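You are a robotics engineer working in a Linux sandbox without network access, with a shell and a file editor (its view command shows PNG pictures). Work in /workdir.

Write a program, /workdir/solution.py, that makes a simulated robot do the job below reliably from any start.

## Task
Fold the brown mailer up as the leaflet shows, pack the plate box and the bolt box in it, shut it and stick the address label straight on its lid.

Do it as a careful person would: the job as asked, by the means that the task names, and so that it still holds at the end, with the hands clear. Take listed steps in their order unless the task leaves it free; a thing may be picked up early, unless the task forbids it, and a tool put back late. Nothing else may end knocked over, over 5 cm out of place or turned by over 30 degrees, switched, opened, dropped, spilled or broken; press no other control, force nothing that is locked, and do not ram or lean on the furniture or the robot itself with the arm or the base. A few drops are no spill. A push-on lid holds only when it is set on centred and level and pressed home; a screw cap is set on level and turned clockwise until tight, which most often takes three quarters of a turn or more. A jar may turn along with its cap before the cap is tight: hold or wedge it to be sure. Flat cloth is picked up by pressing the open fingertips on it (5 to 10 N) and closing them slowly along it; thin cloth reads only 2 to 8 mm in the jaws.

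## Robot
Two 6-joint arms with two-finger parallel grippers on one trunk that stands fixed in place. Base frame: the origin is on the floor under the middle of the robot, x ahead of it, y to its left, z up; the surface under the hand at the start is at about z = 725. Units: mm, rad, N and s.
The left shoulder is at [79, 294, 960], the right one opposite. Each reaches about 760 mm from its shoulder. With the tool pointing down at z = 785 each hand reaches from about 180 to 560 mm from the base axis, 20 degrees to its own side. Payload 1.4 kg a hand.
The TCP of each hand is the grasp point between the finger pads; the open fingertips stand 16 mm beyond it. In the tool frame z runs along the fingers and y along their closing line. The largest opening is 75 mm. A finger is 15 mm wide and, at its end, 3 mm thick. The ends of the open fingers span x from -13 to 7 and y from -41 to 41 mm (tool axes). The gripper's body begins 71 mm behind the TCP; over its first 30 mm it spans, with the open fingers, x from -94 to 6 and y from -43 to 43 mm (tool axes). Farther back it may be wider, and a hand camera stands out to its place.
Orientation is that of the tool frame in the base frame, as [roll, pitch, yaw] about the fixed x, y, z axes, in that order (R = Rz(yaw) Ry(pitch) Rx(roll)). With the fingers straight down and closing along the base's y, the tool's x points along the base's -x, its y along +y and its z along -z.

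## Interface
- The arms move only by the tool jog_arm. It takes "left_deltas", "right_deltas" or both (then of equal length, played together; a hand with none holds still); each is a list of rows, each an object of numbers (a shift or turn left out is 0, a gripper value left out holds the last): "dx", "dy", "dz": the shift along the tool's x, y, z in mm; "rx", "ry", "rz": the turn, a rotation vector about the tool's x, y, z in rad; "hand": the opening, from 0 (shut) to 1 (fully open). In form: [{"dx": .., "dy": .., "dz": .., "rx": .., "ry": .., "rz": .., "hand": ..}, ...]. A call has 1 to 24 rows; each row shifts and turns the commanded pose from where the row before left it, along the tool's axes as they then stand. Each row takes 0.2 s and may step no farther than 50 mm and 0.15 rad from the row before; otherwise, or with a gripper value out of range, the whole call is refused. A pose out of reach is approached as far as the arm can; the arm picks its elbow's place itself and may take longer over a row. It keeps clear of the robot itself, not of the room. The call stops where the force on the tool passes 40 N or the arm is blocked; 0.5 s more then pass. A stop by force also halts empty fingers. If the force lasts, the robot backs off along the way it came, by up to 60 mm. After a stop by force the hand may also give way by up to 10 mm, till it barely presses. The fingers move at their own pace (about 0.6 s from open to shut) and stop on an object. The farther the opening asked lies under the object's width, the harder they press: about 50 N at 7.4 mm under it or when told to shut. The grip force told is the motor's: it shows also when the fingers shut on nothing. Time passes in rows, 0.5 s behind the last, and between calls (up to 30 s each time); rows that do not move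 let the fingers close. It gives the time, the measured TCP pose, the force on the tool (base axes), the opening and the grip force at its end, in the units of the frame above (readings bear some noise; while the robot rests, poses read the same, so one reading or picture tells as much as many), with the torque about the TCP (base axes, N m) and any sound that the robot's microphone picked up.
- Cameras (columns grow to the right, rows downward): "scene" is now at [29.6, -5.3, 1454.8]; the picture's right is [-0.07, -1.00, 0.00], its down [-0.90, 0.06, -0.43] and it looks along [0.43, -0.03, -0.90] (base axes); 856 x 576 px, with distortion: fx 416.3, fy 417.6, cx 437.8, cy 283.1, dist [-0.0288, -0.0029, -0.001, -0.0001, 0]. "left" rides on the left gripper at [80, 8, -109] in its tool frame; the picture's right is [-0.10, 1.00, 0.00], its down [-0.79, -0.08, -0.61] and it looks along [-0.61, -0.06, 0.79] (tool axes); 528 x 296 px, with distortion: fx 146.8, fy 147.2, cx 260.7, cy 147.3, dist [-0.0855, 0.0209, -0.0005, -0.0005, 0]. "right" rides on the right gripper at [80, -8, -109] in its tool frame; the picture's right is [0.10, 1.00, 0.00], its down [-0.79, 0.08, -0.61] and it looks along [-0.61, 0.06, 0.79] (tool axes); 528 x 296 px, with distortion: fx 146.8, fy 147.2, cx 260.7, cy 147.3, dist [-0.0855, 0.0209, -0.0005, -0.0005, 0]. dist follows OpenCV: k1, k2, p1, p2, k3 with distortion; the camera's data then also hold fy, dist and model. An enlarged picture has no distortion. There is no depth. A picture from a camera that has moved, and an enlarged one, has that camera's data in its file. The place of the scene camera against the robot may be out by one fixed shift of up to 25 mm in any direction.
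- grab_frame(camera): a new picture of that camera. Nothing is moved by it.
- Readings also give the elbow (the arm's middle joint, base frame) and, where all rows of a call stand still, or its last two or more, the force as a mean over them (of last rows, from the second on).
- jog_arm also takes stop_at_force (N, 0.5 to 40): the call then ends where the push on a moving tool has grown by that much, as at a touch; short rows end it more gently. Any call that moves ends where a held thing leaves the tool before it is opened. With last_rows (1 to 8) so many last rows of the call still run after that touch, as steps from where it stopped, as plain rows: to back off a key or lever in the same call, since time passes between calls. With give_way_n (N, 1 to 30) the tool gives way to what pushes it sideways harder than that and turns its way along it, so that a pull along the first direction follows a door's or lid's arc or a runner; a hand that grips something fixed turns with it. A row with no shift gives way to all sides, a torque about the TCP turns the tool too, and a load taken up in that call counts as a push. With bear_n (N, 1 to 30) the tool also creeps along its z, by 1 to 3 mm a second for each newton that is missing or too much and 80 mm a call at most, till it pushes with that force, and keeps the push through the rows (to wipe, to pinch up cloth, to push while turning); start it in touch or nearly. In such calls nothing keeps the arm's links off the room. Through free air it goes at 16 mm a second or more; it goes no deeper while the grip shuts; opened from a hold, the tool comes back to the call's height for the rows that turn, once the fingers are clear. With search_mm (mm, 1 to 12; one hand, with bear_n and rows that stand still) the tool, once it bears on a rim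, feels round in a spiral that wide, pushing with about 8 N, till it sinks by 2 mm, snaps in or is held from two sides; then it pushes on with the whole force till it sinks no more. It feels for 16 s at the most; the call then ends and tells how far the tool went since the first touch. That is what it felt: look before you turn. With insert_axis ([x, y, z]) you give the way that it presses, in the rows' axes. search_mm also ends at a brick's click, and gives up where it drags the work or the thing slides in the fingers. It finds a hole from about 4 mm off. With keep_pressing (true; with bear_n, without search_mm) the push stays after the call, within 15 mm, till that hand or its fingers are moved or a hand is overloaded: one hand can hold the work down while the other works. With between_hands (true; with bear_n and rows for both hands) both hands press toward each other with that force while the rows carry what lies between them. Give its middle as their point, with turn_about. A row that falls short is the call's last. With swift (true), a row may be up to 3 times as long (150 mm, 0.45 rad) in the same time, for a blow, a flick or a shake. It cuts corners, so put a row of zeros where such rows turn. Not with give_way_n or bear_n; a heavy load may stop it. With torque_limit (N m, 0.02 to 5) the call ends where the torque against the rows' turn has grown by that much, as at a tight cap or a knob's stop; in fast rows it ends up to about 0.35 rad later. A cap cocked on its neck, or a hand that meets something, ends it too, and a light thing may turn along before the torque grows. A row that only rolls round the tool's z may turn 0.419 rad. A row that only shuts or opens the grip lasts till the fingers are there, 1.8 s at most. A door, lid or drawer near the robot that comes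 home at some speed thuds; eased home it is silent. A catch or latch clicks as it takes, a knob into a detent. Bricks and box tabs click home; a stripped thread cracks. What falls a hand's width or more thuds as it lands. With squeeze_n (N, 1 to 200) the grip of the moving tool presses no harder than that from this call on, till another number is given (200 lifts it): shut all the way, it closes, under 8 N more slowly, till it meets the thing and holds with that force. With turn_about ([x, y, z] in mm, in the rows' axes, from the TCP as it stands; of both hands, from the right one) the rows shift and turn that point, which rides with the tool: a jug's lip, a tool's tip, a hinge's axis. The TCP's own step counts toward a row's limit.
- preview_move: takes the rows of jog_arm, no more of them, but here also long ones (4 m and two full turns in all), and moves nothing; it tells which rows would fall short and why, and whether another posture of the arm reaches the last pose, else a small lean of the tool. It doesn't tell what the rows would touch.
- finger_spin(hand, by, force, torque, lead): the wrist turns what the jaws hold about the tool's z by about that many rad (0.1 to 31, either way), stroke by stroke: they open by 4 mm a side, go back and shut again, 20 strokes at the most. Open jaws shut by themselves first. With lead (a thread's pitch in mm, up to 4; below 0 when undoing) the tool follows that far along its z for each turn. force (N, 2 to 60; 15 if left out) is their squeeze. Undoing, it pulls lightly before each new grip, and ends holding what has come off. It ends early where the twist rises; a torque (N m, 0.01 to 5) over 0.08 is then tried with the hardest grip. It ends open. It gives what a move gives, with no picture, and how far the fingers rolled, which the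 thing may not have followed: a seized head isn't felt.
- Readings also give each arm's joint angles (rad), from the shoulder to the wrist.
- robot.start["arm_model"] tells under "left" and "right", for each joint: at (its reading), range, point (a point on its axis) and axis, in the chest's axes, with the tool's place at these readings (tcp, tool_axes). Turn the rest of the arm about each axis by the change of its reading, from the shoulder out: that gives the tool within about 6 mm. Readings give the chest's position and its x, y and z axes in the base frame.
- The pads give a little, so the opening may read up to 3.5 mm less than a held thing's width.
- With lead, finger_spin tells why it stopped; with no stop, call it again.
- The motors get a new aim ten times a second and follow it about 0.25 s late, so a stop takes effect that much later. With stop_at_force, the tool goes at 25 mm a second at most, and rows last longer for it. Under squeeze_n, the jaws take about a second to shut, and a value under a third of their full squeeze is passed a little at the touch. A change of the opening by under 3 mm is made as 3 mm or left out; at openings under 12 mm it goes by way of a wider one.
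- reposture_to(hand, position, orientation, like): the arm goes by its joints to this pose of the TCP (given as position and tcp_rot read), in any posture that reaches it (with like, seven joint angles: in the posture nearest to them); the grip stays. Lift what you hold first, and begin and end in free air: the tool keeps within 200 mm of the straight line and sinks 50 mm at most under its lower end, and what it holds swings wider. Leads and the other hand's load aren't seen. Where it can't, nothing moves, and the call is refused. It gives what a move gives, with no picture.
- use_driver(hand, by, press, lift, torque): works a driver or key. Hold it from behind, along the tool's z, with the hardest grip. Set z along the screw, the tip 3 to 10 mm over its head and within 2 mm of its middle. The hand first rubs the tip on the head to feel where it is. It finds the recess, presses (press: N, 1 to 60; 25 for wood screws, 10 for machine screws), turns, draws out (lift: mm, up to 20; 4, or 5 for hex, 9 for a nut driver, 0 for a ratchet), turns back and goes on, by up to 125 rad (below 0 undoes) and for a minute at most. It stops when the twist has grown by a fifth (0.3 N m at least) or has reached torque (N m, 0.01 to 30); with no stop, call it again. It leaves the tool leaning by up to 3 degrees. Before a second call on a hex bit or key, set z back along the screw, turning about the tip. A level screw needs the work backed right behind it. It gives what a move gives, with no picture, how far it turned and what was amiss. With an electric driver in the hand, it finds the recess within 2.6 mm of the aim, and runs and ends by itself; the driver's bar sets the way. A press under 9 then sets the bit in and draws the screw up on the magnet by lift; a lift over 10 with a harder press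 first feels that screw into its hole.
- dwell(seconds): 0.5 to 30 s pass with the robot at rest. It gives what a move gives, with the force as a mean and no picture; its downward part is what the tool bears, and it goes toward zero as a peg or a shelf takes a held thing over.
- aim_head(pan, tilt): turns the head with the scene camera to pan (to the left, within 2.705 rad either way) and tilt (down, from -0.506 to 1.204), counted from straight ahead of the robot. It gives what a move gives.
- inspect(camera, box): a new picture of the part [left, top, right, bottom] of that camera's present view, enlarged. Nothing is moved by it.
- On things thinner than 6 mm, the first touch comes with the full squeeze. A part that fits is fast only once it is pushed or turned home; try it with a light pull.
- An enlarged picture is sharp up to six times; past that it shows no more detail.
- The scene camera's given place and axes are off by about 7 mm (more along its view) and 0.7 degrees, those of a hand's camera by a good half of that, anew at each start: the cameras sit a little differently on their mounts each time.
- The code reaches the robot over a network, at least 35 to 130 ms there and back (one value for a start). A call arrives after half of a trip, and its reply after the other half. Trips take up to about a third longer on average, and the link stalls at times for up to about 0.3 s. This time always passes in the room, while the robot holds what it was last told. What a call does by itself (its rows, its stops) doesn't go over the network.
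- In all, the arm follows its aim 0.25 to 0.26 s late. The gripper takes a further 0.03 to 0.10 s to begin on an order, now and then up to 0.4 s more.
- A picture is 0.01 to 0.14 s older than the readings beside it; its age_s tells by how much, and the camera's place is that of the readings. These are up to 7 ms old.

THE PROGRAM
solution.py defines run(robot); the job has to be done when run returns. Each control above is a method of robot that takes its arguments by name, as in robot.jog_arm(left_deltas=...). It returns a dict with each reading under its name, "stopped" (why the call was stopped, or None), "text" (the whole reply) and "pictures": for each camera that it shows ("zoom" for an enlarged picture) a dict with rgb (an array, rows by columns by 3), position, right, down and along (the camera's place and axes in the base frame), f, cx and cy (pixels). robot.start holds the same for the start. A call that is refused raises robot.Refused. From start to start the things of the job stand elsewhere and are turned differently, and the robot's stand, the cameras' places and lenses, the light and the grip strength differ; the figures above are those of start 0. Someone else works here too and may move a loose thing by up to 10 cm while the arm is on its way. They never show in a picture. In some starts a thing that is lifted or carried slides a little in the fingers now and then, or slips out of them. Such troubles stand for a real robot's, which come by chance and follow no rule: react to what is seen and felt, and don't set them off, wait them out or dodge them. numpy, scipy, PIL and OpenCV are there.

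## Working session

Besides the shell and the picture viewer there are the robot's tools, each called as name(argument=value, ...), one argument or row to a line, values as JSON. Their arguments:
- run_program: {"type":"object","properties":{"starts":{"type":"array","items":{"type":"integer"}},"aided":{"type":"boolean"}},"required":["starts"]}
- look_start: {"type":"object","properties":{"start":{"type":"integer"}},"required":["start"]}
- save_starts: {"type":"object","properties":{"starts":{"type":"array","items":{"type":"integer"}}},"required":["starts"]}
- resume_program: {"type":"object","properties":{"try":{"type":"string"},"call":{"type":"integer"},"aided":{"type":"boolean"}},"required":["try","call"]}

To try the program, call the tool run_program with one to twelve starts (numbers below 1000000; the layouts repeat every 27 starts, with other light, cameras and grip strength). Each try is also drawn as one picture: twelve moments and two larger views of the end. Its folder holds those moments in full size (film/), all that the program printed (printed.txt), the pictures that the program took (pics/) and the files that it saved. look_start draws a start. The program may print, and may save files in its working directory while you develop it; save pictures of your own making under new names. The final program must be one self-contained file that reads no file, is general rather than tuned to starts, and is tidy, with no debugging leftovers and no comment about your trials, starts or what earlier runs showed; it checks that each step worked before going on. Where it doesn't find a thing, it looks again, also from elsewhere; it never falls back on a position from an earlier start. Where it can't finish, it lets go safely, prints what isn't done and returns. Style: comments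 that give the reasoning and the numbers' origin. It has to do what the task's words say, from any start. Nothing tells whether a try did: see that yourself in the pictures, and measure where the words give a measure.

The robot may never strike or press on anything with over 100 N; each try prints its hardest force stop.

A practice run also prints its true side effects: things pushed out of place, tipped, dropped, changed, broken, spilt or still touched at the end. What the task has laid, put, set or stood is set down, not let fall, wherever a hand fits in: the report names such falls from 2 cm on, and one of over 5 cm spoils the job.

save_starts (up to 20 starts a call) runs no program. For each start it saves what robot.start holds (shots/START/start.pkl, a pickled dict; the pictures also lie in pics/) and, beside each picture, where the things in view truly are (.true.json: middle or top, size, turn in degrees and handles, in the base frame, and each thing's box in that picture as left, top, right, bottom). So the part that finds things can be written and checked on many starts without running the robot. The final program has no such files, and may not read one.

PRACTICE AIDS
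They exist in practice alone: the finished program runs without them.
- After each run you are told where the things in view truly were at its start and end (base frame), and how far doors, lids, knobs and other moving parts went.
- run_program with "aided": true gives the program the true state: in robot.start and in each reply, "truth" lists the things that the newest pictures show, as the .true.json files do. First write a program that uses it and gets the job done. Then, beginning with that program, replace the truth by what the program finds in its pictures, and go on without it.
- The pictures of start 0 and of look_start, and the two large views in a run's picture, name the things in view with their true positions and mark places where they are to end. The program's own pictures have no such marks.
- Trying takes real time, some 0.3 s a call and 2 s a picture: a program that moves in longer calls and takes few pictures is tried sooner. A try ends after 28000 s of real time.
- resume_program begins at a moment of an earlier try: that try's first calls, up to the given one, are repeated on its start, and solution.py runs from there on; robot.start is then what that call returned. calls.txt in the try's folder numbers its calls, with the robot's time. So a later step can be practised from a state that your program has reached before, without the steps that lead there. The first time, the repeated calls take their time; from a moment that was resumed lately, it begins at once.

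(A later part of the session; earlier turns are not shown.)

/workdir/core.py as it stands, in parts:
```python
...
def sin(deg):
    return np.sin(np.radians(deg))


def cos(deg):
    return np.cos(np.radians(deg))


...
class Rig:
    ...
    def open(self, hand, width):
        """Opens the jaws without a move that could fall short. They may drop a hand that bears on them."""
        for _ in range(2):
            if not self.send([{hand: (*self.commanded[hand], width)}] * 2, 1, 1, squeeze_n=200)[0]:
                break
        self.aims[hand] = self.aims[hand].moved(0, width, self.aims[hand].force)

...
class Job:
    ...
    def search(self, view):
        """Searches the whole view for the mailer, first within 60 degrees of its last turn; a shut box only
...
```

```bash
cd /workdir; for d in runs/13[7-9]_start* runs/143_start*; do [ -f $d/log.txt ] || continue; echo -n "$d: "; grep -E "sight (bolt|plate) box|peep" $d/log.txt | grep -E "local \[ *-?[0-9]{1,2}\. +-?[0-9]{1,2}\. " | awk '{printf "%s ", $0}' | sed -E 's/ +/ /g; s/sight //g; s/\[[0-9. -]*\] -?[0-9.]+ local//g' | cut -c1-220; echo; done; grep -n "bolt" runs/143_start190/log.txt | tail -12 | cut -c1-330
```

```text
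runs/137_start54:  plate box scene  [-12. 32. 13.] -0.9 bolt box scene  [ 15. -18. 12.] 0.3 

runs/137_start57: 
runs/137_start58:  plate box scene  [-14. 33. 13.] -0.6 bolt box scene  [ 13. -20. 12.] 0.4 

runs/137_start64:  plate box scene  [-14. 32. 13.] -0.1 bolt box scene  [ 18. -12. 12.] 3.9 

runs/137_start65: 
runs/137_start66:  plate box scene  [-10. 32. 13.] 0.9 bolt box scene  [ 17. -19. 12.] -0.2 

runs/137_start69:  plate box scene  [-11. 33. 13.] 0.2 bolt box scene  [ 14. -18. 12.] 0.3 

runs/137_start70:  plate box scene  [-16. 34. 13.] 0.6 bolt box scene  [ 16. -18. 12.] 0.0 

runs/137_start71:  plate box scene  [-11. 33. 13.] 0.3 bolt box scene  [ 20. -17. 12.] 0.3 

runs/137_start72:  plate box scene  [-10. 31. 13.] 0.9 bolt box scene  [ 22. -11. 12.] -0.2 

runs/137_start76:  plate box scene  [-6. 33. 13.] -1.7 bolt box scene  [ 16. -20. 12.] -0.5 

runs/137_start78:  plate box scene  [-14. 32. 13.] 0.1 bolt box scene  [ 16. -19. 12.] -0.2 

runs/138_start109:  plate box scene  [-12. 32. 13.] 1.0 bolt box scene  [ 18. -18. 12.] -0.2 

runs/138_start110:  plate box scene  [-12. 32. 13.] 0.6 bolt box scene  [ 17. -10. 12.] -0.2 

runs/138_start111:  plate box scene  [-13. 32. 13.] -0.6 bolt box scene  [ 19. -18. 12.] 0.1 

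runs/138_start113:  plate box scene  [-9. 32. 13.] -1.0 bolt box scene  [ 16. -18. 12.] -0.7 

runs/138_start115:  plate box scene  [-10. 33. 13.] 1.1 bolt box scene  [ 16. -18. 12.] 0.6 

runs/138_start117: 
runs/138_start119:  plate box scene  [-14. 32. 13.] 1.4 bolt box scene  [ 16. -15. 12.] 0.6 

runs/138_start121:  plate box scene  [-14. 33. 13.] 0.3 bolt box scene  [ 15. -19. 12.] -0.4 

runs/138_start122:  plate box scene  [-11. 32. 13.] 0.1 bolt box scene  [ 15. -19. 12.] -0.3 

runs/138_start127:  plate box scene  [-10. 33. 13.] -2.4 bolt box scene  [ 16. -18. 12.] -0.4 

runs/138_start128:  plate box scene  [-8. 34. 13.] 0.8 bolt box scene  [ 17. -18. 12.] -0.6 

runs/138_start131:  plate box scene  [-12. 33. 13.] 0.2 bolt box scene  [ 13. -18. 12.] 0.6 

runs/139_start139:  plate box scene  [-11. 32. 13.] -1.5 

runs/139_start141:  plate box scene  [-12. 32. 13.] 0.9 bolt box scene  [ 18. -18. 12.] 0.1 

runs/139_start143:  plate box scene  [-13. 32. 13.] 1.0 bolt box scene  [ 16. -18. 12.] 0.2 

runs/139_start144:  plate box scene  [-8. 32. 13.] 1.5 bolt box scene  [ 19. -19. 12.] 0.5 

runs/139_start148:  plate box scene  [-10. 33. 13.] -1.4 bolt box scene  [ 16. -21. 12.] -0.2 

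runs/139_start156:  plate box scene  [-12. 33. 13.] 0.4 bolt box scene  [ 15. -19. 12.] -0.5 

runs/139_start160:  plate box scene  [-9. 32. 13.] 0.1 bolt box scene  [ 14. -18. 12.] -0.5 

runs/139_start161:  plate box scene  [-12. 32. 13.] 1.3 bolt box scene  [ 15. -21. 12.] 0.9 

runs/143_start139:  plate box left  [-12. 34. 13.] 0.5 

runs/143_start166:  plate box left  [-14. 32. 13.] 0.8 

runs/143_start168:  plate box left  [-13. 30. 13.] -0.4 

runs/143_start186:  plate box left  [-12. 29. 13.] -0.5 bolt box left  [ 18. -19. 12.] -0.5 

runs/143_start187:  plate box left  [-8. 31. 13.] 0.0 

runs/143_start188:  plate box left  [-12. 33. 13.] 1.0 

runs/143_start189:  plate box left  [-9. 32. 13.] 0.8 

runs/143_start190:  plate box left  [-13. 32. 13.] -0.6 

runs/143_start191:  plate box left  [-11. 32. 13.] 0.3 

runs/143_start213:  plate box left  [-11. 32. 13.] 0.5 

runs/143_start65: 
runs/143_start78:  plate box left  [-12. 31. 13.] -0.4 bolt box left  [ 20. -17. 12.] -0.2 

5:   sight bolt box scene [598. 241. 734.] 75.2 local [-264.  190.    9.] 1.1
32:   sight bolt box scene [597. 235. 734.] 74.4 local [-262.  184.    9.] 0.9
311:   sight bolt box scene [600. 239. 734.] 74.8 local [-217.  120.    9.] -0.7
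466:== 1815s bolt box packed
480:   sight bolt box left [604. 243. 734.] 74.5 local [ 20. 211.   9.] -53.2
481:   PEEP ['bolt box'] seen
482:   grip bolt box score -126 room -23 [ 0.  0. -4.] [ 6. -0. -8.]
483:   shove bolt box [-100.   84.    0.] room 27
495:   PEEP ['bolt box'] seen
496:   grip bolt box score 71 room 25 [ 0.  0. -4.] [  0.   0. -10.]
508:   PEEP ['bolt box'] seen
```

```bash
cd /workdir; sed -n 466,520p runs/143_start190/log.txt | cut -c1-330; ls runs/143_start190/*.jpg; cat wholep.py; sed -n 150,260p devlayer.py
```

```text
== 1815s bolt box packed
   arrange from [443. 136.] -92 worth [-28. -23. -31. -15. -39. -33.] to [420. 133.] -50 worth 26
   route cost 20 space 56
   travel right attempt 0 lack 0 ends [-132.  -10.] [  -7. -286.]
   approach 0.82
   look share 0.79 moved [6. 1.] -2.8
      true/seen | err [-1.  2.] 0.2
   arranged [425. 130.] -53 worth [-236.   24. -210.   24. -194.  -38.]
   travel right attempt 0 lack 0 ends [-19. -35.] [-132.  -10.]
   look share 0.77 moved [ 0. -0.] 0.5
      true/seen | err [-1.  2.] 0.7
   travel left attempt 0 lack 0 ends [-106.  -10.] [-76. -10.]
   travel left attempt 0 lack 0 ends [-76. -10.] [-209.  -10.]
   travel left attempt 0 lack 0 ends [-209.  -10.] [-24. -83.]
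   sight bolt box left [604. 243. 734.] 74.5 local [ 20. 211.   9.] -53.2
   PEEP ['bolt box'] seen
   grip bolt box score -126 room -23 [ 0.  0. -4.] [ 6. -0. -8.]
   shove bolt box [-100.   84.    0.] room 27
   travel left attempt 28 lack 0 ends [-24. -83.] [ -21. -132.]
   slid miss [ 0. -1.  0.] bias [0. 0. 0.]
   travel left attempt 0 lack 0 ends [   3. -202.] [-132.  -10.]
   look share 0.77 moved [-0. -0.] -0.0
      true/seen | err [-1.  2.] 0.7
   arranged [425. 130.] -52 worth [-239.   24. -212.   24. -197.  -40.]
   look share 0.77 moved [-0. -0.] 0.0
      true/seen | err [-1.  2.] 0.7
   travel left attempt 0 lack 0 ends [-132.  -10.] [-93. -10.]
   travel left attempt 0 lack 0 ends [-93. -10.] [-209.  -10.]
   travel left attempt 0 lack 0 ends [-209.  -10.] [-47. -97.]
   PEEP ['bolt box'] seen
   grip bolt box score 71 room 25 [ 0.  0. -4.] [  0.   0. -10.]
   travel left attempt 2 lack 0 ends [-49. -97.] [  -6. -170.]
   hover [ 1. 11. -0.] -0.1 share 1.00
   travel left attempt 103 lack 0 ends [  -4. -186.] [  -7. -129.]
   approach 0.72
   held [  6.   0. 141.] [ 14.   2. 152.] [ 0. -1. -1.] share 0.93
   travel left attempt 48 lack 0 ends [   1. -136.] [-112.  -10.]
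   look share 0.81 moved [ 0. -1.] -0.2
      true/seen | err [-1.  1.] 0.5
   travel left attempt 0 lack 0 ends [-112.  -10.] [-79. -10.]
   travel left attempt 0 lack 0 ends [-79. -10.] [-209.  -10.]
   travel left attempt 36 lack 0 ends [-209.  -10.] [  -9. -105.]
   PEEP ['bolt box'] seen
   travel left attempt 35 lack 0 ends [  -9. -105.] [-106.  -10.]
   look share 0.80 moved [ 0. -0.] 0.0
      true/seen | err [-1.  1.] 0.5
== 1998s left wing folded in
   arrange from [424. 128.] -53 worth [-79.] to [475. 140.] -71 worth 24
   route cost 12 space 60
   travel right attempt 0 lack 0 ends [-132.  -10.] [ -7. -72.]
   approach 0.81
   look share 0.82 moved [-5. -7.] 1.9
      true/seen | err [-2.  2.] 0.5
   arranged [466. 143.] -69 worth [22.]
   travel right attempt 0 lack 0 ends [ -21. -168.] [-132.  -10.]
runs/143_start190/strip0.jpg
runs/143_start190/strip1.jpg
runs/143_start190/strip2.jpg
_sight = Job.sight
def blind(job, names, camera='scene'):
    """Test of the hand camera's look into the mailer: the scene camera is told to miss what lies inside."""
    inside = [n for n in names if camera == 'scene' and 'box' in n and n in job.blocks and n not in job.things and not job.dry]
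    missing = _sight(job, [n for n in names if n not in inside], camera) + inside
    if camera != 'scene': log('   PEEP', names, 'missing' if missing else 'seen')
    return missing
Job.sight = blind
@guarded
def run(robot):
    job = begin(robot); TRACE[0] = 0; WATCH[:] = ['plate box', 'bolt box', 'address label']
    for step in (job.get_ready, job.fold_walls, lambda: job.fold_side('left'), lambda: job.fold_side('right'), job.pack_boxes, job.shut, job.label):
        job.persist(step)
    job.finish()
    job.snap('done')
    log(f"== {job.rig.reading['time_s']:.0f}s {job.what}{' RETRY' * bool(count)}")
    if not count and not job.dry: mark(job, re.sub(' ', '_', job.what), quiet=True)
Job.begun = begun
SHOW = [1]; LAST = [[]]
Job.shown = shown
_look = Job.look
Job.look = lambda s, *a, **k: 1.0 if s.dry else _look(s, *a, **k)
def true_things(job):
    m, a = job.mailer, dict(job.angles); job.mailer = None; true_look(job, False)
    if m is not None: job.mailer, job.angles = m, a
def tr(job, tag, hand='left', cam=True):
    r = job.rig.reading
    tag = f"{tag} w{r[hand + '_gripper_width']:.0f} F{job.mailer.R.T @ job.rig.force(hand)}"
    if cam: job.snap(tag, cam=hand, box=[170, 90, 360, 218])
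    else: job.snap(tag)

TRACE = [1]
Job.trace = lambda job, tag, hand: tr(job, tag, hand, TRACE[0] == 2) if TRACE[0] else None
if Job.dry:
    _pose = Rig.pose
    Rig.pose = lambda s, h: (s.aims[h].tcp, s.aims[h].R) if hasattr(s, 'aims') else _pose(s, h)
def home(job): job.park()
def guarded(f):
    def run(robot):
        if Job.dry: return f(robot)
        t0 = time.time()
        try: f(robot)
        except Exception as e:
            import traceback
            log('CRASH', repr(e)[:200], *[f'{t.name}:{t.lineno}' for t in traceback.extract_tb(e.__traceback__)][1:])
            try: JOB.snap('crash')
            except Exception: pass
        log(f'END real {time.time() - t0:.0f}s cpu {time.process_time():.0f}s sim {JOB.rig.reading["time_s"]:.0f}s calls {JOB.robot.n}')
    return run

def seen_block(job, view, block):
    if not SHOW[0] or job.dry: return
    im = np.ascontiguousarray(view.rgb.astype('uint8')); k = 960 / im.shape[1]; im = cv2.resize(im, None, fx=k, fy=k, interpolation=cv2.INTER_CUBIC)
    for p in block.rim(view)[1]: cv2.circle(im, tuple(np.round(((p + .5) * k - .5) * 8).astype(int)), 12, (255, 0, 0), -1, cv2.LINE_AA, 3)
    addstrip(im, 'block')
Job.seen_block = seen_block
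if Job.dry:
    fit_block = lambda view, name, block, *a: (block, 1.0, 1.0)
    def dry_sight(job, names, camera='scene'):
        for n in names:
            t = TRUTH['address label' if n == 'label' else n]
            if n not in job.blocks: job.remember(n, Block(t['centre'], yawed(t['yaw']), SIZES[n]))
            if n == 'label' and n not in job.things: job.remember(n, Block(job.mailer(LABEL_SPOT), job.mailer.R, SIZES[n]))
        return []
    Job.sight = dry_sight
    def dry_find(job):
        t = TRUTH['brown mailer']; job.mailer = Frame([*t['centre'][:2], 725.], t['yaw'])
    Job.find_mailer = dry_find
    Job.calibrate = lambda job: True
    _edge = locate_edge
    def locate_leaflet(view, z):
        e = _edge(view, z); f = TRUTH['address label']['centre']; y1 = np.clip(f[1] + 250, -150, 50)
        P = np.array([(e + 440, y, z + h) for y in np.arange(y1 - 420, y1, 10) for h in (0, 40, 80)] + [(x, y1, z + h) for x in np.arange(e + 440, 900, 10) for h in (0, 40, 80)])
        return P[cKDTree(JOB.mailer(card_points({}))).query(P)[0] > 25]

def truepose(job, hand):
    view = job.view(hand); eye, R0 = view.eye.copy(), view.R.copy()
    card, found, cov = fit_card([view], Card(job.mailer, job.angles), {"camera": (8, 3)}, (25, 16, 12, 8, 5, 4, 3, 3))
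    Q = view.R @ R0.T; p, R = job.rig.pose(hand)
    return view.eye + Q @ (p - eye), Q @ R, share(found), view, card
```

View /workdir/runs/143_start190/film.png

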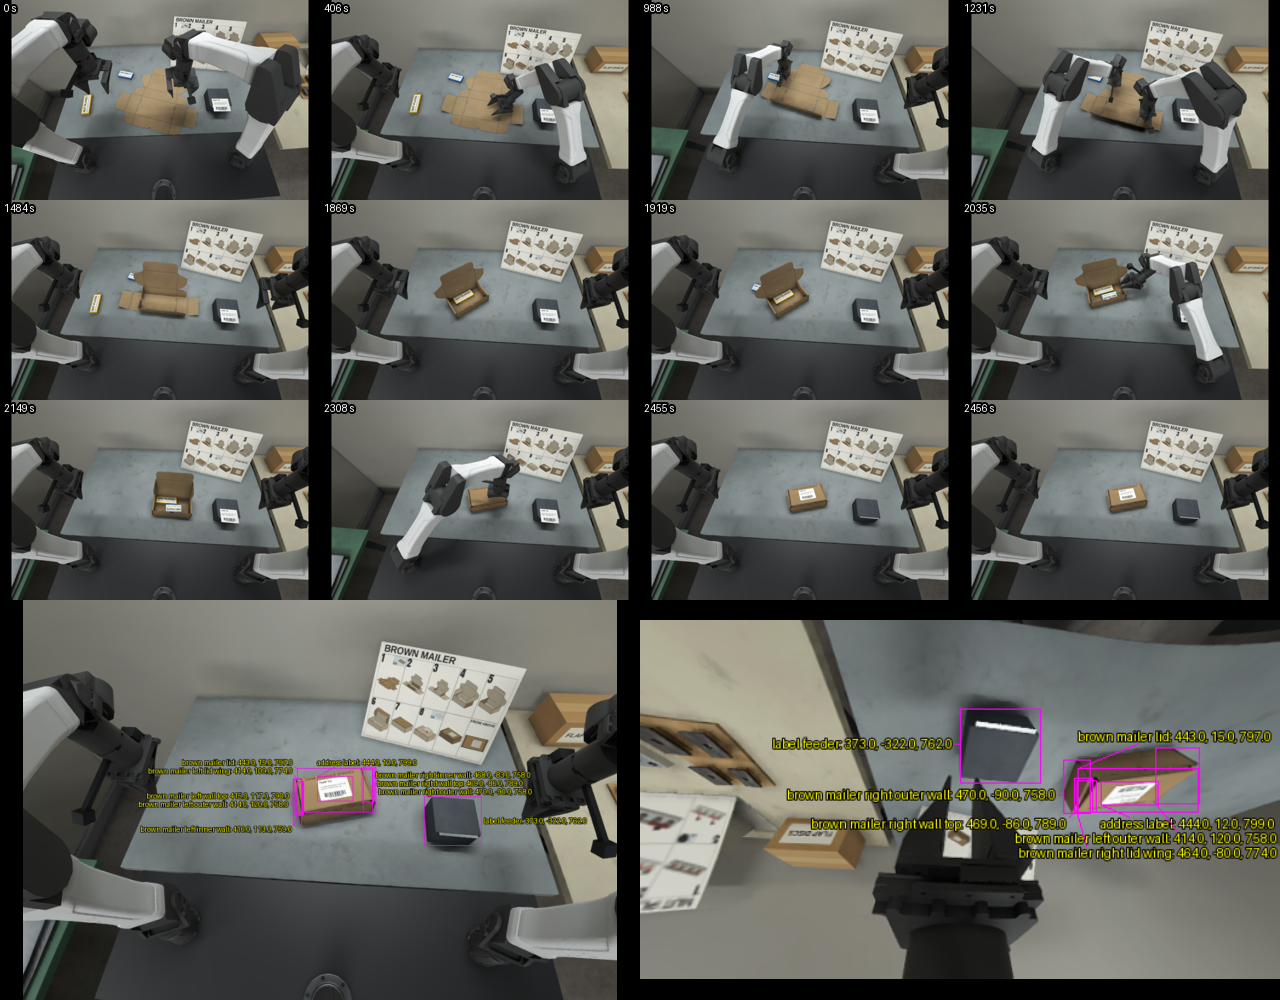

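```bash
cd /workdir; cat > tmp/boxpos.py <<'E'
import pickle, glob, sys, numpy as np, re
np.set_printoptions(precision=0, suppress=True)
for d in sys.argv[1:]:
    out=[]
    for f in sorted(glob.glob(d+'/*_[0-9]*.pkl'), key=lambda f:int(re.findall(r'_(\d+)\.pkl',f)[0])):
        if not re.search('wing_folded|tuck|lid_shut|label_on',f): continue
        T=pickle.load(open(f,'rb'))['truth']
        m=T['brown mailer']; a=np.radians(m['yaw']); R=np.array([[np.cos(a),-np.sin(a)],[np.sin(a),np.cos(a)]])
        b=T['bolt box']; p=(np.array(b['centre'][:2])-m['centre'][:2])@R
        out.append(f"{f.split('/')[-1][:6]} {p} z{b['centre'][2]-725:.0f} {(2*(b['yaw']-m['yaw'])+180)%360/2-90:.0f}")
    print(d[5:], ' | '.join(out))
E
python3 tmp/boxpos.py runs/143_start* runs/139_start* runs/138_start*
```

```text
143_start139 left_w [ 17. -17.] z12 0 | right_ [ 17. -18.] z12 0 | tuck_f [ 17. -18.] z12 1 | lid_sh [ 17. -17.] z12 2 | label_ [ 15. -17.] z12 1
143_start166 left_w [ 15. -17.] z12 0 | right_ [ 15. -18.] z12 0 | tuck_f [ 15. -19.] z12 -2 | lid_sh [ 16. -18.] z12 -2 | label_ [ 16. -18.] z12 -2
143_start168 left_w [ 16. -18.] z12 0 | right_ [ 15. -17.] z12 1 | tuck_f [ 15. -18.] z12 1 | lid_sh [ 15. -18.] z12 1 | label_ [ 16. -17.] z12 1
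143_start186 left_w [ 19. -19.] z12 -1 | right_ [ 19. -18.] z12 -1 | tuck_f [ 19. -18.] z12 0 | lid_sh [ 19. -18.] z12 -1 | label_ [ 18. -17.] z12 1
143_start187 left_w [ 14. -18.] z12 0 | right_ [ 11. -18.] z12 0 | tuck_f [  2. -18.] z12 3 | lid_sh [  2. -18.] z12 3 | label_ [  3. -17.] z12 3
143_start188 left_w [ 15. -18.] z12 0 | right_ [ 15. -17.] z12 1 | tuck_f [ 15. -16.] z12 1 | lid_sh [ 14. -17.] z12 1 | label_ [ 14. -16.] z12 1
143_start189 left_w [ 14. -16.] z12 0 | right_ [ 13. -17.] z12 0 | tuck_f [ 13. -14.] z12 0 | lid_sh [ 13. -14.] z12 0 | label_ [ 13. -14.] z12 0
143_start190 left_w [ 16. -18.] z12 0 | right_ [ 16. -18.] z12 1 | tuck_f [  9. -13.] z12 3 | lid_sh [  9. -12.] z12 3 | label_ [  8. -13.] z12 3
143_start191 left_w [ 16. -19.] z12 -1 | right_ [ 15. -19.] z12 -1 | tuck_f [ 15. -19.] z12 0 | lid_sh [ 15. -19.] z12 0 | label_ [ 15. -19.] z12 0
143_start213 left_w [ 21. -17.] z12 0 | right_ [ 19. -16.] z12 1 | tuck_f [ 21. -16.] z12 -1 | lid_sh [ 21. -15.] z12 -1 | label_ [ 20. -15.] z12 0
143_start65 
143_start78 left_w [ 23. -18.] z12 0 | right_ [ 24. -18.] z12 1 | tuck_f [ 25. -15.] z12 1 | lid_sh [ 23. -16.] z12 0 | label_ [ 24. -15.] z12 1
139_start139 left_w [ 17. -20.] z12 -1 | right_ [ 17. -19.] z12 -1 | tuck_f [ 17. -20.] z12 -1 | lid_sh [ 16. -19.] z12 -1 | label_ [ 16. -20.] z12 -1
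139_start141 left_w [ 19. -18.] z12 0 | right_ [ 18. -18.] z12 1 | tuck_f [ 18. -18.] z12 2 | lid_sh [ 19. -17.] z12 3 | label_ [ 18. -17.] z12 2
139_start143 left_w [ 16. -18.] z12 0 | right_ [ 16. -17.] z12 1 | tuck_f [ 17. -16.] z12 1 | lid_sh [ 17. -16.] z12 1 | label_ [ 15. -21.] z12 1
139_start144 left_w [ 19. -18.] z12 1 | right_ [ 19. -18.] z12 1 | tuck_f [ 19. -18.] z12 0 | lid_sh [ 19. -18.] z12 1 | label_ [ 19. -18.] z12 1
139_start148 left_w [ 17. -21.] z12 0 | right_ [ 15. -20.] z12 1 | tuck_f [ 16. -20.] z12 1 | lid_sh [ 16. -20.] z12 1 | label_ [ 16. -18.] z12 1
139_start156 left_w [ 14. -18.] z12 0 | right_ [ 13. -18.] z12 0 | tuck_f [ 15. -19.] z12 1 | lid_sh [ 15. -19.] z12 1 | label_ [ 14. -18.] z12 0
139_start160 left_w [ 14. -18.] z12 -1 | right_ [ 11. -19.] z12 0 | tuck_f [ 10. -16.] z12 0 | lid_sh [ 10. -16.] z12 0 | label_ [ 10. -17.] z12 0
139_start161 left_w [ 15. -20.] z12 1 | right_ [ 15. -20.] z12 2 | tuck_f [ 14. -19.] z12 2 | lid_sh [ 14. -20.] z12 2 | label_ [ 14. -19.] z12 2
138_start109 left_w [ 18. -17.] z12 0 | right_ [ 18. -17.] z12 1 | tuck_f [ 18. -14.] z12 1 | lid_sh [ 18. -14.] z12 1 | label_ [ 18. -14.] z12 2
138_start110 left_w [ 16. -18.] z12 -1 | right_ [ 14. -20.] z12 0 | tuck_f [ 14. -20.] z12 0 | lid_sh [ 14. -20.] z12 0 | label_ [ 13. -20.] z12 0
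138_start111 left_w [ 17. -17.] z12 0 | right_ [ 17. -17.] z12 0 | tuck_f [ 17. -15.] z12 0 | lid_sh [ 17. -15.] z12 0 | label_ [ 16. -16.] z12 0
138_start113 left_w [ 16. -18.] z12 -1 | right_ [ 16. -18.] z12 0 | tuck_f [ 17. -18.] z12 1 | lid_sh [ 16. -19.] z12 0 | label_ [ 15. -17.] z12 1
138_start115 left_w [ 16. -18.] z12 0 | right_ [ 15. -16.] z12 1 | tuck_f [ 16. -17.] z12 1 | lid_sh [ 16. -17.] z12 1 | label_ [ 15. -17.] z12 1
138_start117 
138_start119 left_w [ 17. -17.] z12 1 | right_ [ 16. -18.] z12 1 | tuck_f [ 16. -18.] z12 2 | lid_sh [ 17. -18.] z12 2 | label_ [ 15. -17.] z12 2
138_start121 left_w [ 15. -18.] z12 0 | right_ [ 15. -19.] z12 -1 | tuck_f [ 15. -18.] z12 0 | lid_sh [ 16. -18.] z12 0 | label_ [ 15. -18.] z12 0
138_start122 left_w [ 16. -17.] z12 0 | right_ [ 16. -18.] z12 1 | tuck_f [ 15. -17.] z12 1 | lid_sh [ 16. -17.] z12 1 | label_ [ 15. -17.] z12 1
138_start127 left_w [ 15. -17.] z12 0 | right_ [ 16. -18.] z12 0 | tuck_f [ 16. -17.] z12 0 | lid_sh [ 16. -17.] z12 0 | label_ [ 15. -18.] z12 0
138_start128 left_w [ 17. -17.] z12 0 | right_ [ 16. -17.] z12 0 | tuck_f [ 16. -17.] z12 1 | lid_sh [ 16. -17.] z12 1 | label_ [ 15. -16.] z12 0
138_start131 left_w [ 14. -16.] z12 1 | right_ [ 14. -17.] z12 1 | tuck_f [ 14. -17.] z12 1 | lid_sh [ 14. -17.] z12 1 | label_ [ 12. -16.] z12 1
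```

```bash
cd /workdir; sed -i "s/b=T\['bolt box'\]/b=T[__import__('os').environ.get('B','bolt')+' box']/" tmp/boxpos.py; B=plate python3 tmp/boxpos.py runs/143_start* ; sed -n 1225,1283p runs/143_start190/verbose.txt | cut -c1-180; python3 - <<'E'
import pickle
T=pickle.load(open('/workdir/runs/143_start190/label_on_the_lid_1101.pkl','rb'))['truth']
for k,t in T.items(): print(k, {a:b for a,b in t.items() if a in ('centre','now','yaw','tilt','size')})
E
```

```text
143_start139 left_w [-13.  37.] z13 0 | right_ [-13.  36.] z13 0 | tuck_f [-20.  36.] z13 0 | lid_sh [-20.  36.] z13 1 | label_ [-21.  37.] z13 0
143_start166 left_w [-12.  36.] z13 1 | right_ [-13.  36.] z13 1 | tuck_f [-14.  35.] z13 -1 | lid_sh [-14.  35.] z13 -1 | label_ [-14.  35.] z13 -1
143_start168 left_w [-13.  37.] z13 0 | right_ [-15.  36.] z13 1 | tuck_f [-15.  35.] z13 1 | lid_sh [-15.  35.] z13 1 | label_ [-16.  36.] z13 1
143_start186 left_w [-9. 36.] z13 0 | right_ [-10.  37.] z13 0 | tuck_f [-10.  36.] z13 0 | lid_sh [-10.  36.] z13 0 | label_ [-12.  37.] z13 1
143_start187 left_w [-2. 37.] z13 0 | right_ [-6. 35.] z13 1 | tuck_f [-27.  33.] z13 4 | lid_sh [-27.  33.] z13 4 | label_ [-26.  32.] z13 4
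143_start188 left_w [-10.  36.] z13 0 | right_ [-13.  36.] z13 2 | tuck_f [-14.  35.] z13 2 | lid_sh [-15.  34.] z13 2 | label_ [-15.  36.] z13 1
143_start189 left_w [-9. 38.] z13 0 | right_ [-10.  37.] z13 0 | tuck_f [-9. 37.] z13 0 | lid_sh [-9. 37.] z13 0 | label_ [-9. 37.] z13 0
143_start190 left_w [-9. 37.] z13 0 | right_ [-13.  35.] z13 2 | tuck_f [-37.  37.] z13 0 | lid_sh [-37.  37.] z13 0 | label_ [-37.  37.] z13 0
143_start191 left_w [-12.  37.] z13 0 | right_ [-15.  35.] z13 1 | tuck_f [-16.  35.] z13 2 | lid_sh [-16.  35.] z13 1 | label_ [-16.  35.] z13 1
143_start213 left_w [-5. 37.] z13 0 | right_ [-8. 35.] z13 1 | tuck_f [-4. 37.] z13 0 | lid_sh [-4. 37.] z13 0 | label_ [-4. 37.] z13 0
143_start65 
143_start78 left_w [-8. 37.] z13 0 | right_ [-10.  34.] z13 2 | tuck_f [-10.  37.] z13 0 | lid_sh [-9. 37.] z13 0 | label_ [-9. 37.] z13 0
== 2070s right wing folded in
 arrange from [466 142] -69 worth [-320] to [400 -20] -93 worth 20
 route cost 32 space 60
 travel right attempt 0 lack 0 ends [-132 -10] [ -7 -178]
2081s travel:1594 r e[2 -1 4] F[0 -0 1] w26/0 
 approach 0.76
2083s hold_wall:1761 r e[1 2 4] F[-0 -1 -0] w26/0 
2085s hold_wall:1762 r e[-0 1 2] F[-0 -0 1] w3/28 
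2087s hold_wall:1766 r e[2 -1 -3] F[-0 -1 14] w2/55 
2092s drag:1879 r e[-5 7 1] F[-1 3 2] w2/55 | front=89 M[403 -12 726]-91
2093s drag:1883 r e[-4 6 0] F[-1 2 2] w2/55 | M[398 -21 726]-91
2094s drag:1883 r e[-3 6 0] F[-1 1 -0] w2/55 
2096s drag:1884 r e[1 -2 -1] F[1 -2 13] w2/54 
 look share 0.82 moved [-1 -3] 1.7
 true/seen | err [-1 2] -0.0
 arranged [397 -19] -91 worth [15]
2099s release:2188 r e[-1 1 1] F[1 -0 1] w26/0 
2101s let_go:1659 r e[0 0 -2] F[-0 -0 -1] w26/0 
 travel right attempt 0 lack 0 ends [-19 -232] [-132 -10]
2104s travel:1594 r e[-2 1 -3] F[-0 0 -1] w26/0 
 look share 0.78 moved [0 -1] -0.1
 true/seen | err [-1 1] -0.1
 travel left attempt 2 lack 0 ends [-209 -10] [13 -26]
2110s travel:1594 l e[-2 -2 -2] F[-1 3 -1] w24/0 
 approach 0.72
2113s stand:1654 l e[-2 -2 -2] F[-0 -1 11] w24/0 
2114s stand:1654 l e[-0 0 0] F[-0 1 10] w24/0 
 travel right attempt 0 lack 0 ends [-132 -10] [-16 -176]
2116s travel:1594 l e[-1 0 -0] F[1 1 10] w24/0 r e[4 -2 -1] F[-0 -2 -1] w40/0 
2118s settle:536 l e[-1 0 -0] F[0 1 10] w24/0 r e[1 1 2] F[-0 -2 -0] w40/0 
2119s settle:536 l e[-1 0 -0] F[-0 1 10] w24/0 r e[0 1 3] F[-0 -0 0] w40/0 
2120s settle:536 l e[-1 0 -0] F[0 1 10] w24/0 r e[0 1 1] F[0 -2 -0] w40/0 
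2120s settle:536 l e[-1 0 -0] F[0 -0 10] w24/0 r e[1 1 -0] F[0 -1 0] w40/0 
2122s fold_wing:2436 l e[-0 0 -0] F[-1 -0 11] w24/0 r e[1 2 -2] F[0 0 0] w2/55 | Rwing=11
2126s fold_wing:2438 l e[-1 0 -0] F[0 0 11] w24/0 r e[4 -1 0] F[3 -3 0] w2/55 | Rwing=145 tuck=-8
2136s fold_wing:2441 l e[-1 0 -0] F[0 0 10] w24/0 r e[1 1 -1] F[-0 0 -0] w36/0 | Rwing=85 tuck=-1
2138s let_go:1659 l e[-1 -4 -5] F[-0 0 -2] w24/0 
 travel left attempt 9 lack 0 ends [10 -25] [-209 -10]
2145s travel:1594 l e[1 -1 -6] F[-1 1 -0] w24/0 
 travel right attempt 0 lack 0 ends [-14 -122] [-132 -10]
2148s travel:1594 r e[0 -1 -4] F[-1 -1 -2] w36/0 
 look share 0.78 moved [0 -1] -0.3
 true/seen Rwing=85/85 | err [-2 0] 0.6
 label grips 14:-1/-15/0 14:-1/-15/180 14:1/15/180 14:1/15/0 14:-1/0/0 14:-1/0/180
 arrange from [395 -20] -91 worth [-100 -240 -119 -174 -151 -104 -163 -156 -113 -169 -106 -178 -153 -320 -168] to [455 13] -74 worth 25
 route cost 12 space 60
 travel right attempt 12 lack 0 ends [-132 -10] [ -3 -223]
2173s travel:1594 r e[2 3 1] F[1 -1 1] w24/0 
 approach 0.72
2175s hold_wall:1761 r e[2 2 1] F[0 0 0] w24/0 
2177s hold_wall:1762 r e[1 2 1] F[-0 -0 0] w3/33 
2179s hold_wall:1766 r e[3 -1 -2] F[1 -1 15] w2/56 
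2182s drag:1879 r e[2 -8 1] F[1 0 3] w2/55 | front=91 M[448 7 726]-75
2183s drag:1883 r e[2 -9 1] F[2 -4 4] w2/56 | M[455 11 726]-75
2184s drag:1883 r e[2 -9 1] F[2 -3 4] w2/55 
2186s drag:1884 r e[1 -2 -1] F[-1 2 14] w2/55 
 look share 0.78 moved [1 -1] -0.5
 true/seen | err [-1 2] 0.5
 arranged [454 13] -74 worth [ -7 -63 24 24 -16 5 21 20 20 9 22 -3 24 -104 -222]
brown mailer {'centre': [442.0, 13.0, 726.0], 'size': [216.0, 123.0, 3.0], 'yaw': -75.0, 'tilt': 0}
plate box {'centre': [468.0, 58.0, 738.0], 'size': [125.0, 46.0, 20.0], 'yaw': -75.0, 'tilt': 0}
brown mailer inside {'size': [172.0, 96.0], 'yaw': -75.0}
bolt box {'centre': [432.0, 2.0, 737.0], 'size': [95.0, 50.0, 19.0], 'yaw': 108.0, 'tilt': 0}
address label {'centre': [327.0, -321.0, 800.0], 'size': [90.0, 75.0, 0.0], 'yaw': -92.0, 'tilt': 0}
brown mailer right outer wall {'centre': [470.0, -92.0, 758.0], 'now': 89.6}
brown mailer right wall top {'centre': [469.0, -88.0, 789.0], 'now': 91.1}
brown mailer right inner wall {'centre': [468.0, -85.0, 758.0], 'now': 88.2}
brown mailer right back ear {'centre': [515.0, -82.0, 756.0], 'now': 89.5}
brown mailer right front ear {'centre': [436.0, -97.0, 757.0], 'now': 89.5}
brown mailer back wall {'centre': [501.0, 29.0, 758.0], 'now': 91.1}
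brown mailer front wall {'centre': [382.0, -3.0, 758.0], 'now': 89.4}
brown mailer right lid wing {'centre': [464.0, -82.0, 774.0], 'now': 88.8}
brown mailer left front ear {'centre': [381.0, 106.0, 757.0], 'now': 89.5}
label feeder {'centre': [373.0, -322.0, 762.0], 'size': [120.0, 118.0, 75.0], 'yaw': -92.0, 'tilt': 0}
brown mailer left wall top {'centre': [415.0, 115.0, 790.0], 'now': 89.8}
brown mailer lid {'centre': [443.0, 14.0, 797.0], 'now': 81.9}
brown mailer left inner wall {'centre': [416.0, 111.0, 759.0], 'now': 89.5}
brown mailer left outer wall {'centre': [414.0, 118.0, 758.0], 'now': 89.6}
brown mailer left back ear {'centre': [447.0, 124.0, 756.0], 'now': 89.6}
brown mailer left lid wing {'centre': [414.0, 107.0, 774.0], 'now': 88.8}
brown mailer tuck flap {'centre': [385.0, -2.0, 776.0], 'now': 96.7}
leaflet {'centre': [754.0, -299.0, 858.0], 'size': [420.0, 193.0, 265.0], 'yaw': -105.0, 'tilt': 0}
```

```bash
cd /workdir; grep -vE "travel (left|right) attempt 0" runs/143_start65/log.txt | cut -c1-200 | awk '/== .*back wall stand/{f=1} f' | head -130
```

```text
== 442s back wall stand
   arranged [434. 125.] -86 worth [ 20.  20. -41.]
   holder right score 7 at [ 74. -12.   3.] z [ -2.  -1. -10.] x [-8. -5.  2.]
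   travel right attempt 1 lack 0 ends [-209.  -10.] [  -2. -112.]
   approach 0.85
   look share 0.92 moved [ 0. -0.] 0.1
      true/seen Lwing=22/18 | err [-8. -1.] 1.0
   arrange from [433. 125.] -86 worth [-174.] to [405.  80.] -87 worth 11
   route cost 21 space 9
   slide 5 of 5 left 25 [-75. 147.] [  0.   0. -10.] right 16 [149. -41.] [  0.   0. -10.]
   approach 0.87
   approach 0.85
   slid miss [-2.  3.  0.] bias [ 1. -1.  0.] miss [ 2. -0.  0.] bias [ 1. -1.  0.]
   look share 0.89 moved [5. 5.] -0.8
      true/seen | err [-6. -1.] 0.9
   arrange from [410.  75.] -88 worth [2.] to [405.  80.] -87 worth 11
   route cost 24 space 2
   slide 3 of 3 left 25 [-75. 147.] [  0.   0. -10.] right 22 [149. -41.] [  0.   0. -10.]
   approach 0.85
   approach 0.84
   slid miss [ 0. -3.  0.] bias [-1. -3.  0.] miss [ 0. -2.  0.] bias [-0. -2.  0.]
   look share 0.88 moved [2. 1.] -0.2
      true/seen | err [-7. -1.] 0.5
   arranged [406.  78.] -88 worth [12.]
   holder right score 15 at [-1.  0.  3.] z [ 0.  6. -8.] x [-0. -8. -6.]
   approach 0.84
   holder right score -98 at [148.  19.   3.] z [-4.  0. -9.] x [-9.  0.  4.]
   travel right attempt 3 lack 0 ends [ -38. -189.] [ 28. -31.]
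   reset right
669s stopped in row 12 (right hand): the arm was blocked (hand on something outside); the commanded pose is now the measured one
   BLOCKED the back wall does not stand: stopped in row 12 (right hand): the arm was blocked (hand on something outside); the commanded pose is now the measured one
   reset right
   reset left
   look share 0.87 moved [ 1. -2.] -0.3
      true/seen | err [-6. -2.] 1.2
== 701s back wall stand RETRY
   arrange from [405.  77.] -88 worth [-13.] to [365. 167.] -85 worth 18
   route cost 20 space -0
   slide 6 of 6 left 25 [-149.   41.] [  0.   0. -10.] right 22 [130. -41.] [  0.   0. -10.]
   approach 0.76
   approach 0.79
   slid miss [0. 1. 0.] bias [0. 2. 0.] miss [-1. -1.  0.] bias [-1. -0.  0.]
   look share 0.85 moved [4. 2.] -1.7
      true/seen back=29/36 | err [-8. -1.] 0.6
   arranged [367. 163.] -86 worth [15.]
   holder left score 16 at [ -1. -25.   3.] z [  0.   2. -10.] x [ -0. -10.  -2.]
   approach 0.74
   holder left score -47 at [-160.  -19.    3.] z [ 4.  0. -9.] x [9. 0. 4.]
   look share 0.86 moved [-0. -1.] 0.0
      true/seen Lwing=23/5! | err [-9. -1.] 0.6
== 817s back wall stand RETRY
   arrange from [366. 163.] -86 worth [-163.] to [415. 107.] -85 worth 13
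   route cost 12 space 14
   slide 5 of 5 left 25 [-149.   41.] [  0.   0. -10.] right 21 [130. -41.] [  0.   0. -10.]
   approach 0.82
   approach 0.88
   slid miss [ 1. -0.  0.] bias [1. 0. 0.] miss [ 1. -2.  0.] bias [ 1. -1.  0.]
   look share 0.85 moved [-6.  1.] -0.0
      true/seen Lwing=23/4! | err [-8. -1.] 0.3
   arrange from [415. 113.] -85 worth [-10.] to [415. 107.] -85 worth 13
   route cost 8 space 14
   slide 3 of 3 left 21 [-149.  -41.] [  0.   0. -10.] right 22 [130.  41.] [  2.   2. -10.]
   approach 0.69
   travel right attempt 24 lack 0 ends [-209.  -10.] [  -2. -219.]
   approach 0.70
   slid miss [ 1. -0.  0.] bias [ 1. -0.  0.] miss [3. 1. 0.] bias [2. 0. 0.]
   travel right attempt 9 lack 0 ends [  -5. -212.] [-209.  -10.]
   look share 0.82 moved [-1.  2.] 0.1
      true/seen Lwing=23/4! | err [-7. -1.] 0.4
   arranged [417. 108.] -85 worth [9.]
   holder right score 17 at [ 28. -10.   3.] z [ -2.   0. -10.] x [10. -0. -2.]
   approach 0.79
   holder right score -101 at [133.   0.   3.] z [-6.  0. -8.] x [-8.  0.  6.]
   travel right attempt 39 lack 0 ends [-9.  3.] [ 28. -26.]
   travel right attempt 28 lack 0 ends [ 29. -26.] [-209.  -10.]
   look share 0.86 moved [2. 2.] 0.6
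      true/seen back=79/79 Lwing=6/7 Rinner=15/19 | err [-6. -1.] 1.0
== 981s left side wall locked
   arranged [419. 107.] -84 worth [20.]
== 981s left back ear folded i
   holder right score 14 at [118. -10.   3.] z [  0.   0. -10.] x [10.  0.  0.]
   travel right attempt 27 lack 0 ends [-209.  -10.] [   3. -129.]
   approach 0.88
   pusher cost 27 0/39/-82 0/52/-84 0/52/-84 0/52/-84 0/52/-84 0/52/-84 16/52/-67 16/52/-67 33/52/-51 33/52/-51 33/52/-51 49/52/-35 49/52/-35 49/52/-35
   look share 0.88 moved [ 1. -0.] 0.3
      true/seen back=70/71 Lbe=92/92 Rbe=-14/-15 | err [-7. -2.] 1.3
== 1025s left front ear folded 
   pusher cost 30 28/26/-15 40/39/-26 40/39/-26 40/39/-26 40/39/-26 28/26/-35 0/26/-43 0/26/-43 0/26/-43 0/26/-43 0/26/-43 0/26/-43 0/26/-43 0/26/-43
   look share 0.90 moved [0. 1.] -0.8
      true/seen front=71/71 Lfe=92/91 | err [-6. -1.] 0.5
== 1054s back wall has sunk
   pusher cost 19 14/65/-49 0/65/-63 0/65/-63 0/65/-63
   look share 0.88 moved [-0.  0.] 0.1
      true/seen back=79/80 | err [-6. -1.] 0.5
== 1072s front wall has sunk
   pusher cost 6 51/13/151 55/26/154 55/26/154 55/26/154
   look share 0.87 moved [1. 2.] -1.2
      true/seen front=78/78 | err [-6. -2.] 0.3
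   travel right attempt 3 lack 0 ends [ -8. -91.] [-209.  -10.]
== 1099s left side roll
   arranged [422. 105.] -86 worth [21.]
   holder right score 13 at [88.  0.  3.] z [ -2.   0. -10.] x [10. -0. -2.]
   travel right attempt 24 lack 0 ends [-209.  -10.] [   4. -174.]
   approach 0.85
   look share 0.87 moved [-0. -0.] -0.0
      true/seen | err [-6. -2.] 0.3
1168s stopped in row 3 (left hand): the arm was blocked; the commanded pose is now the measured one
1201s heard: click, click
   travel right attempt 9 lack 0 ends [  27. -139.] [-209.  -10.]
   reset right
   look share 0.81 moved [ 9. 12.] -0.6
      true/seen back=87/89 front=88/89 Linner=93/92 Louter=90/90 Ltop=87/88 Lwing=13/13 | err [-8.  0.] 0.7
== 1226s right side wall locked
   arrange from [434.  97.] -86 worth [-70.] to [420.   7.] -106 worth 26
   route cost 20 space 6
   look share 0.79 moved [-1.  2.] 1.2
      true/seen | err [-6. -2.] 0.2
   arranged [422.   7.] -105 worth [23.]
== 1242s right back ear folded 
   pusher cost 104 -160/39/-113 -160/39/-113 180/39/-114 180/39/-114 180/39/-114 160/39/-118 140/39/-122 140/39/-122 131/52/-120 115/52/-119 115/52/-96 115/52/-96 115/52/-96 98/52/-82 98/52/-82
   look share 0.82 moved [-0.  0.] -0.2
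      true/seen Rbe=96/90 | err [-5. -0.] -0.0
== 1272s right front ear folded
   pusher cost 125 180/39/25 160/39/27 160/39/27 160/39/27 164/52/14 164/52/14 164/52/14 164/52/-16 164/52/-47 164/52/-47 164/52/-47 180/39/-25 180/39/-25 180/52/-54
   look share 0.81 moved [0. 0.] 0.2
      true/seen Rfe=92/90 | err [-5. -1.] 0.1
== 1302s right side roll
   arranged [423.   7.] -105 worth [25.]
   look share 0.80 moved [ 0. -0.] -0.0
      true/seen | err [-5. -1.] 0.1
```

```bash
cd /workdir; cat > tmp/lab.py <<'E'
import pickle, glob, sys, numpy as np, re
np.set_printoptions(precision=0, suppress=True)
for d in sys.argv[1:]:
    for f in sorted(glob.glob(d+'/*_[0-9]*.pkl'), key=lambda f:int(re.findall(r'_(\d+)\.pkl',f)[0])):
        T=pickle.load(open(f,'rb'))['truth']
        print(f.split('/')[-1], *[f"{n[:7]} {T[n]['centre']} {T[n]['yaw']} t{T[n].get('tilt')}" for n in ('brown mailer','address label','label feeder') if n in T])
E
python3 tmp/lab.py runs/143_start65 runs/137_start65; ls runs/143_start65/*.jpg
```

```text
left_side_come_off_the_73.pkl brown m [406.0, 119.0, 727.0] -75.0 t0 address [534.0, -109.0, 800.0] -114.0 t0 label f [576.0, -128.0, 762.0] -114.0 t0
right_side_come_off_th_117.pkl brown m [403.0, 119.0, 726.0] -83.0 t0 address [534.0, -109.0, 800.0] -114.0 t0 label f [576.0, -128.0, 762.0] -114.0 t0
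front_wall_stand_163.pkl brown m [403.0, 121.0, 726.0] -83.0 t0 address [534.0, -109.0, 800.0] -114.0 t0 label f [576.0, -128.0, 762.0] -114.0 t0
back_wall_stand_241.pkl brown m [441.0, 126.0, 727.0] -87.0 t0 address [534.0, -109.0, 800.0] -114.0 t0 label f [576.0, -128.0, 762.0] -114.0 t0
left_side_wall_locked_481.pkl brown m [425.0, 108.0, 726.0] -85.0 t0 address [488.0, -104.0, 758.0] -81.0 t122 label f [576.0, -128.0, 762.0] -114.0 t0
left_back_ear_folded_i_484.pkl brown m [425.0, 108.0, 726.0] -85.0 t0 address [488.0, -104.0, 758.0] -81.0 t122 label f [576.0, -128.0, 762.0] -114.0 t0
left_front_ear_folded__500.pkl brown m [425.0, 108.0, 727.0] -85.0 t0 address [499.0, -93.0, 749.0] -106.0 t146 label f [576.0, -128.0, 762.0] -114.0 t0
back_wall_has_sunk_511.pkl brown m [426.0, 107.0, 727.0] -85.0 t0 address [500.0, -92.0, 749.0] -106.0 t146 label f [576.0, -128.0, 762.0] -114.0 t0
front_wall_has_sunk_518.pkl brown m [426.0, 107.0, 727.0] -85.0 t0 address [500.0, -92.0, 749.0] -106.0 t146 label f [576.0, -128.0, 762.0] -114.0 t0
left_side_roll_527.pkl brown m [428.0, 107.0, 726.0] -86.0 t0 address [500.0, -92.0, 749.0] -106.0 t146 label f [576.0, -128.0, 762.0] -114.0 t0
right_side_wall_locked_608.pkl brown m [442.0, 97.0, 726.0] -87.0 t0 address [495.0, -90.0, 738.0] -115.0 t170 label f [576.0, -128.0, 762.0] -114.0 t0
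right_back_ear_folded__614.pkl brown m [428.0, 9.0, 726.0] -105.0 t0 address [419.0, -186.0, 737.0] -133.0 t170 label f [576.0, -128.0, 762.0] -114.0 t0
right_front_ear_folded_626.pkl brown m [428.0, 8.0, 726.0] -105.0 t0 address [419.0, -186.0, 738.0] -133.0 t170 label f [576.0, -128.0, 762.0] -114.0 t0
right_side_roll_638.pkl brown m [428.0, 8.0, 726.0] -105.0 t0 address [419.0, -186.0, 738.0] -132.0 t170 label f [576.0, -128.0, 762.0] -114.0 t0
right_side_roll_658.pkl brown m [423.0, 12.0, 726.0] -106.0 t0 address [433.0, -138.0, 755.0] -107.0 t144 label f [576.0, -128.0, 762.0] -114.0 t0
right_side_roll_682.pkl brown m [415.0, 22.0, 726.0] -109.0 t0 address [417.0, -126.0, 757.0] -109.0 t140 label f [576.0, -128.0, 762.0] -114.0 t0
right_side_roll_711.pkl brown m [417.0, 25.0, 726.0] -108.0 t0 address [429.0, -94.0, 760.0] 75.0 t88 label f [576.0, -128.0, 762.0] -114.0 t0
right_side_roll_735.pkl brown m [415.0, 32.0, 726.0] -109.0 t0 address [423.0, -87.0, 761.0] 44.0 t88 label f [576.0, -128.0, 762.0] -114.0 t0
left_side_come_off_the_73.pkl brown m [406.0, 119.0, 726.0] -75.0 t0 address [533.0, -109.0, 800.0] -114.0 t1 label f [576.0, -128.0, 762.0] -114.0 t0
right_side_come_off_th_130.pkl brown m [406.0, 127.0, 726.0] -83.0 t0 address [533.0, -109.0, 800.0] -114.0 t1 label f [576.0, -128.0, 762.0] -114.0 t0
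front_wall_stand_153.pkl brown m [406.0, 127.0, 727.0] -83.0 t0 address [533.0, -109.0, 800.0] -114.0 t1 label f [576.0, -128.0, 762.0] -114.0 t0
front_wall_stand_556.pkl brown m [450.0, 137.0, 726.0] -91.0 t0 address [533.0, -109.0, 800.0] -114.0 t1 label f [576.0, -128.0, 762.0] -114.0 t0
back_wall_stand_604.pkl brown m [450.0, 137.0, 726.0] -91.0 t0 address [533.0, -109.0, 800.0] -114.0 t1 label f [576.0, -128.0, 762.0] -114.0 t0
left_side_wall_locked_730.pkl brown m [410.0, 80.0, 727.0] -89.0 t0 address [533.0, -109.0, 800.0] -114.0 t1 label f [576.0, -128.0, 762.0] -114.0 t0
left_back_ear_folded_i_734.pkl brown m [410.0, 80.0, 727.0] -89.0 t0 address [533.0, -109.0, 800.0] -114.0 t1 label f [576.0, -128.0, 762.0] -114.0 t0
left_front_ear_folded__751.pkl brown m [410.0, 80.0, 727.0] -89.0 t0 address [533.0, -109.0, 800.0] -114.0 t1 label f [576.0, -128.0, 762.0] -114.0 t0
back_wall_has_sunk_762.pkl brown m [411.0, 80.0, 727.0] -89.0 t0 address [533.0, -109.0, 800.0] -114.0 t1 label f [576.0, -128.0, 762.0] -114.0 t0
front_wall_has_sunk_770.pkl brown m [410.0, 80.0, 727.0] -89.0 t0 address [533.0, -109.0, 800.0] -114.0 t1 label f [576.0, -128.0, 762.0] -114.0 t0
left_side_roll_789.pkl brown m [413.0, 80.0, 727.0] -90.0 t0 address [533.0, -109.0, 800.0] -114.0 t1 label f [576.0, -128.0, 762.0] -114.0 t0
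right_side_wall_locked_890.pkl brown m [436.0, 75.0, 727.0] -89.0 t0 address [533.0, -109.0, 800.0] -114.0 t1 label f [576.0, -128.0, 762.0] -114.0 t0
right_back_ear_folded__911.pkl brown m [428.0, 23.0, 727.0] -105.0 t0 address [533.0, -109.0, 800.0] -114.0 t1 label f [576.0, -128.0, 762.0] -114.0 t0
right_front_ear_folded_923.pkl brown m [428.0, 23.0, 726.0] -105.0 t0 address [533.0, -109.0, 800.0] -114.0 t1 label f [576.0, -128.0, 762.0] -114.0 t0
right_side_roll_935.pkl brown m [429.0, 22.0, 726.0] -105.0 t0 address [533.0, -109.0, 800.0] -114.0 t1 label f [576.0, -128.0, 762.0] -114.0 t0
right_side_roll_953.pkl brown m [429.0, 22.0, 726.0] -105.0 t0 address [533.0, -109.0, 800.0] -114.0 t1 label f [576.0, -128.0, 762.0] -114.0 t0
right_side_roll_977.pkl brown m [428.0, 22.0, 726.0] -105.0 t0 address [533.0, -109.0, 800.0] -114.0 t1 label f [576.0, -128.0, 762.0] -114.0 t0
right_side_roll_1001.pkl brown m [427.0, 22.0, 726.0] -105.0 t0 address [533.0, -109.0, 800.0] -114.0 t1 label f [576.0, -128.0, 762.0] -114.0 t0
right_side_roll_1025.pkl brown m [426.0, 22.0, 726.0] -106.0 t0 address [533.0, -109.0, 800.0] -114.0 t1 label f [576.0, -128.0, 762.0] -114.0 t0
runs/143_start65/strip0.jpg
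runs/143_start65/strip1.jpg
```

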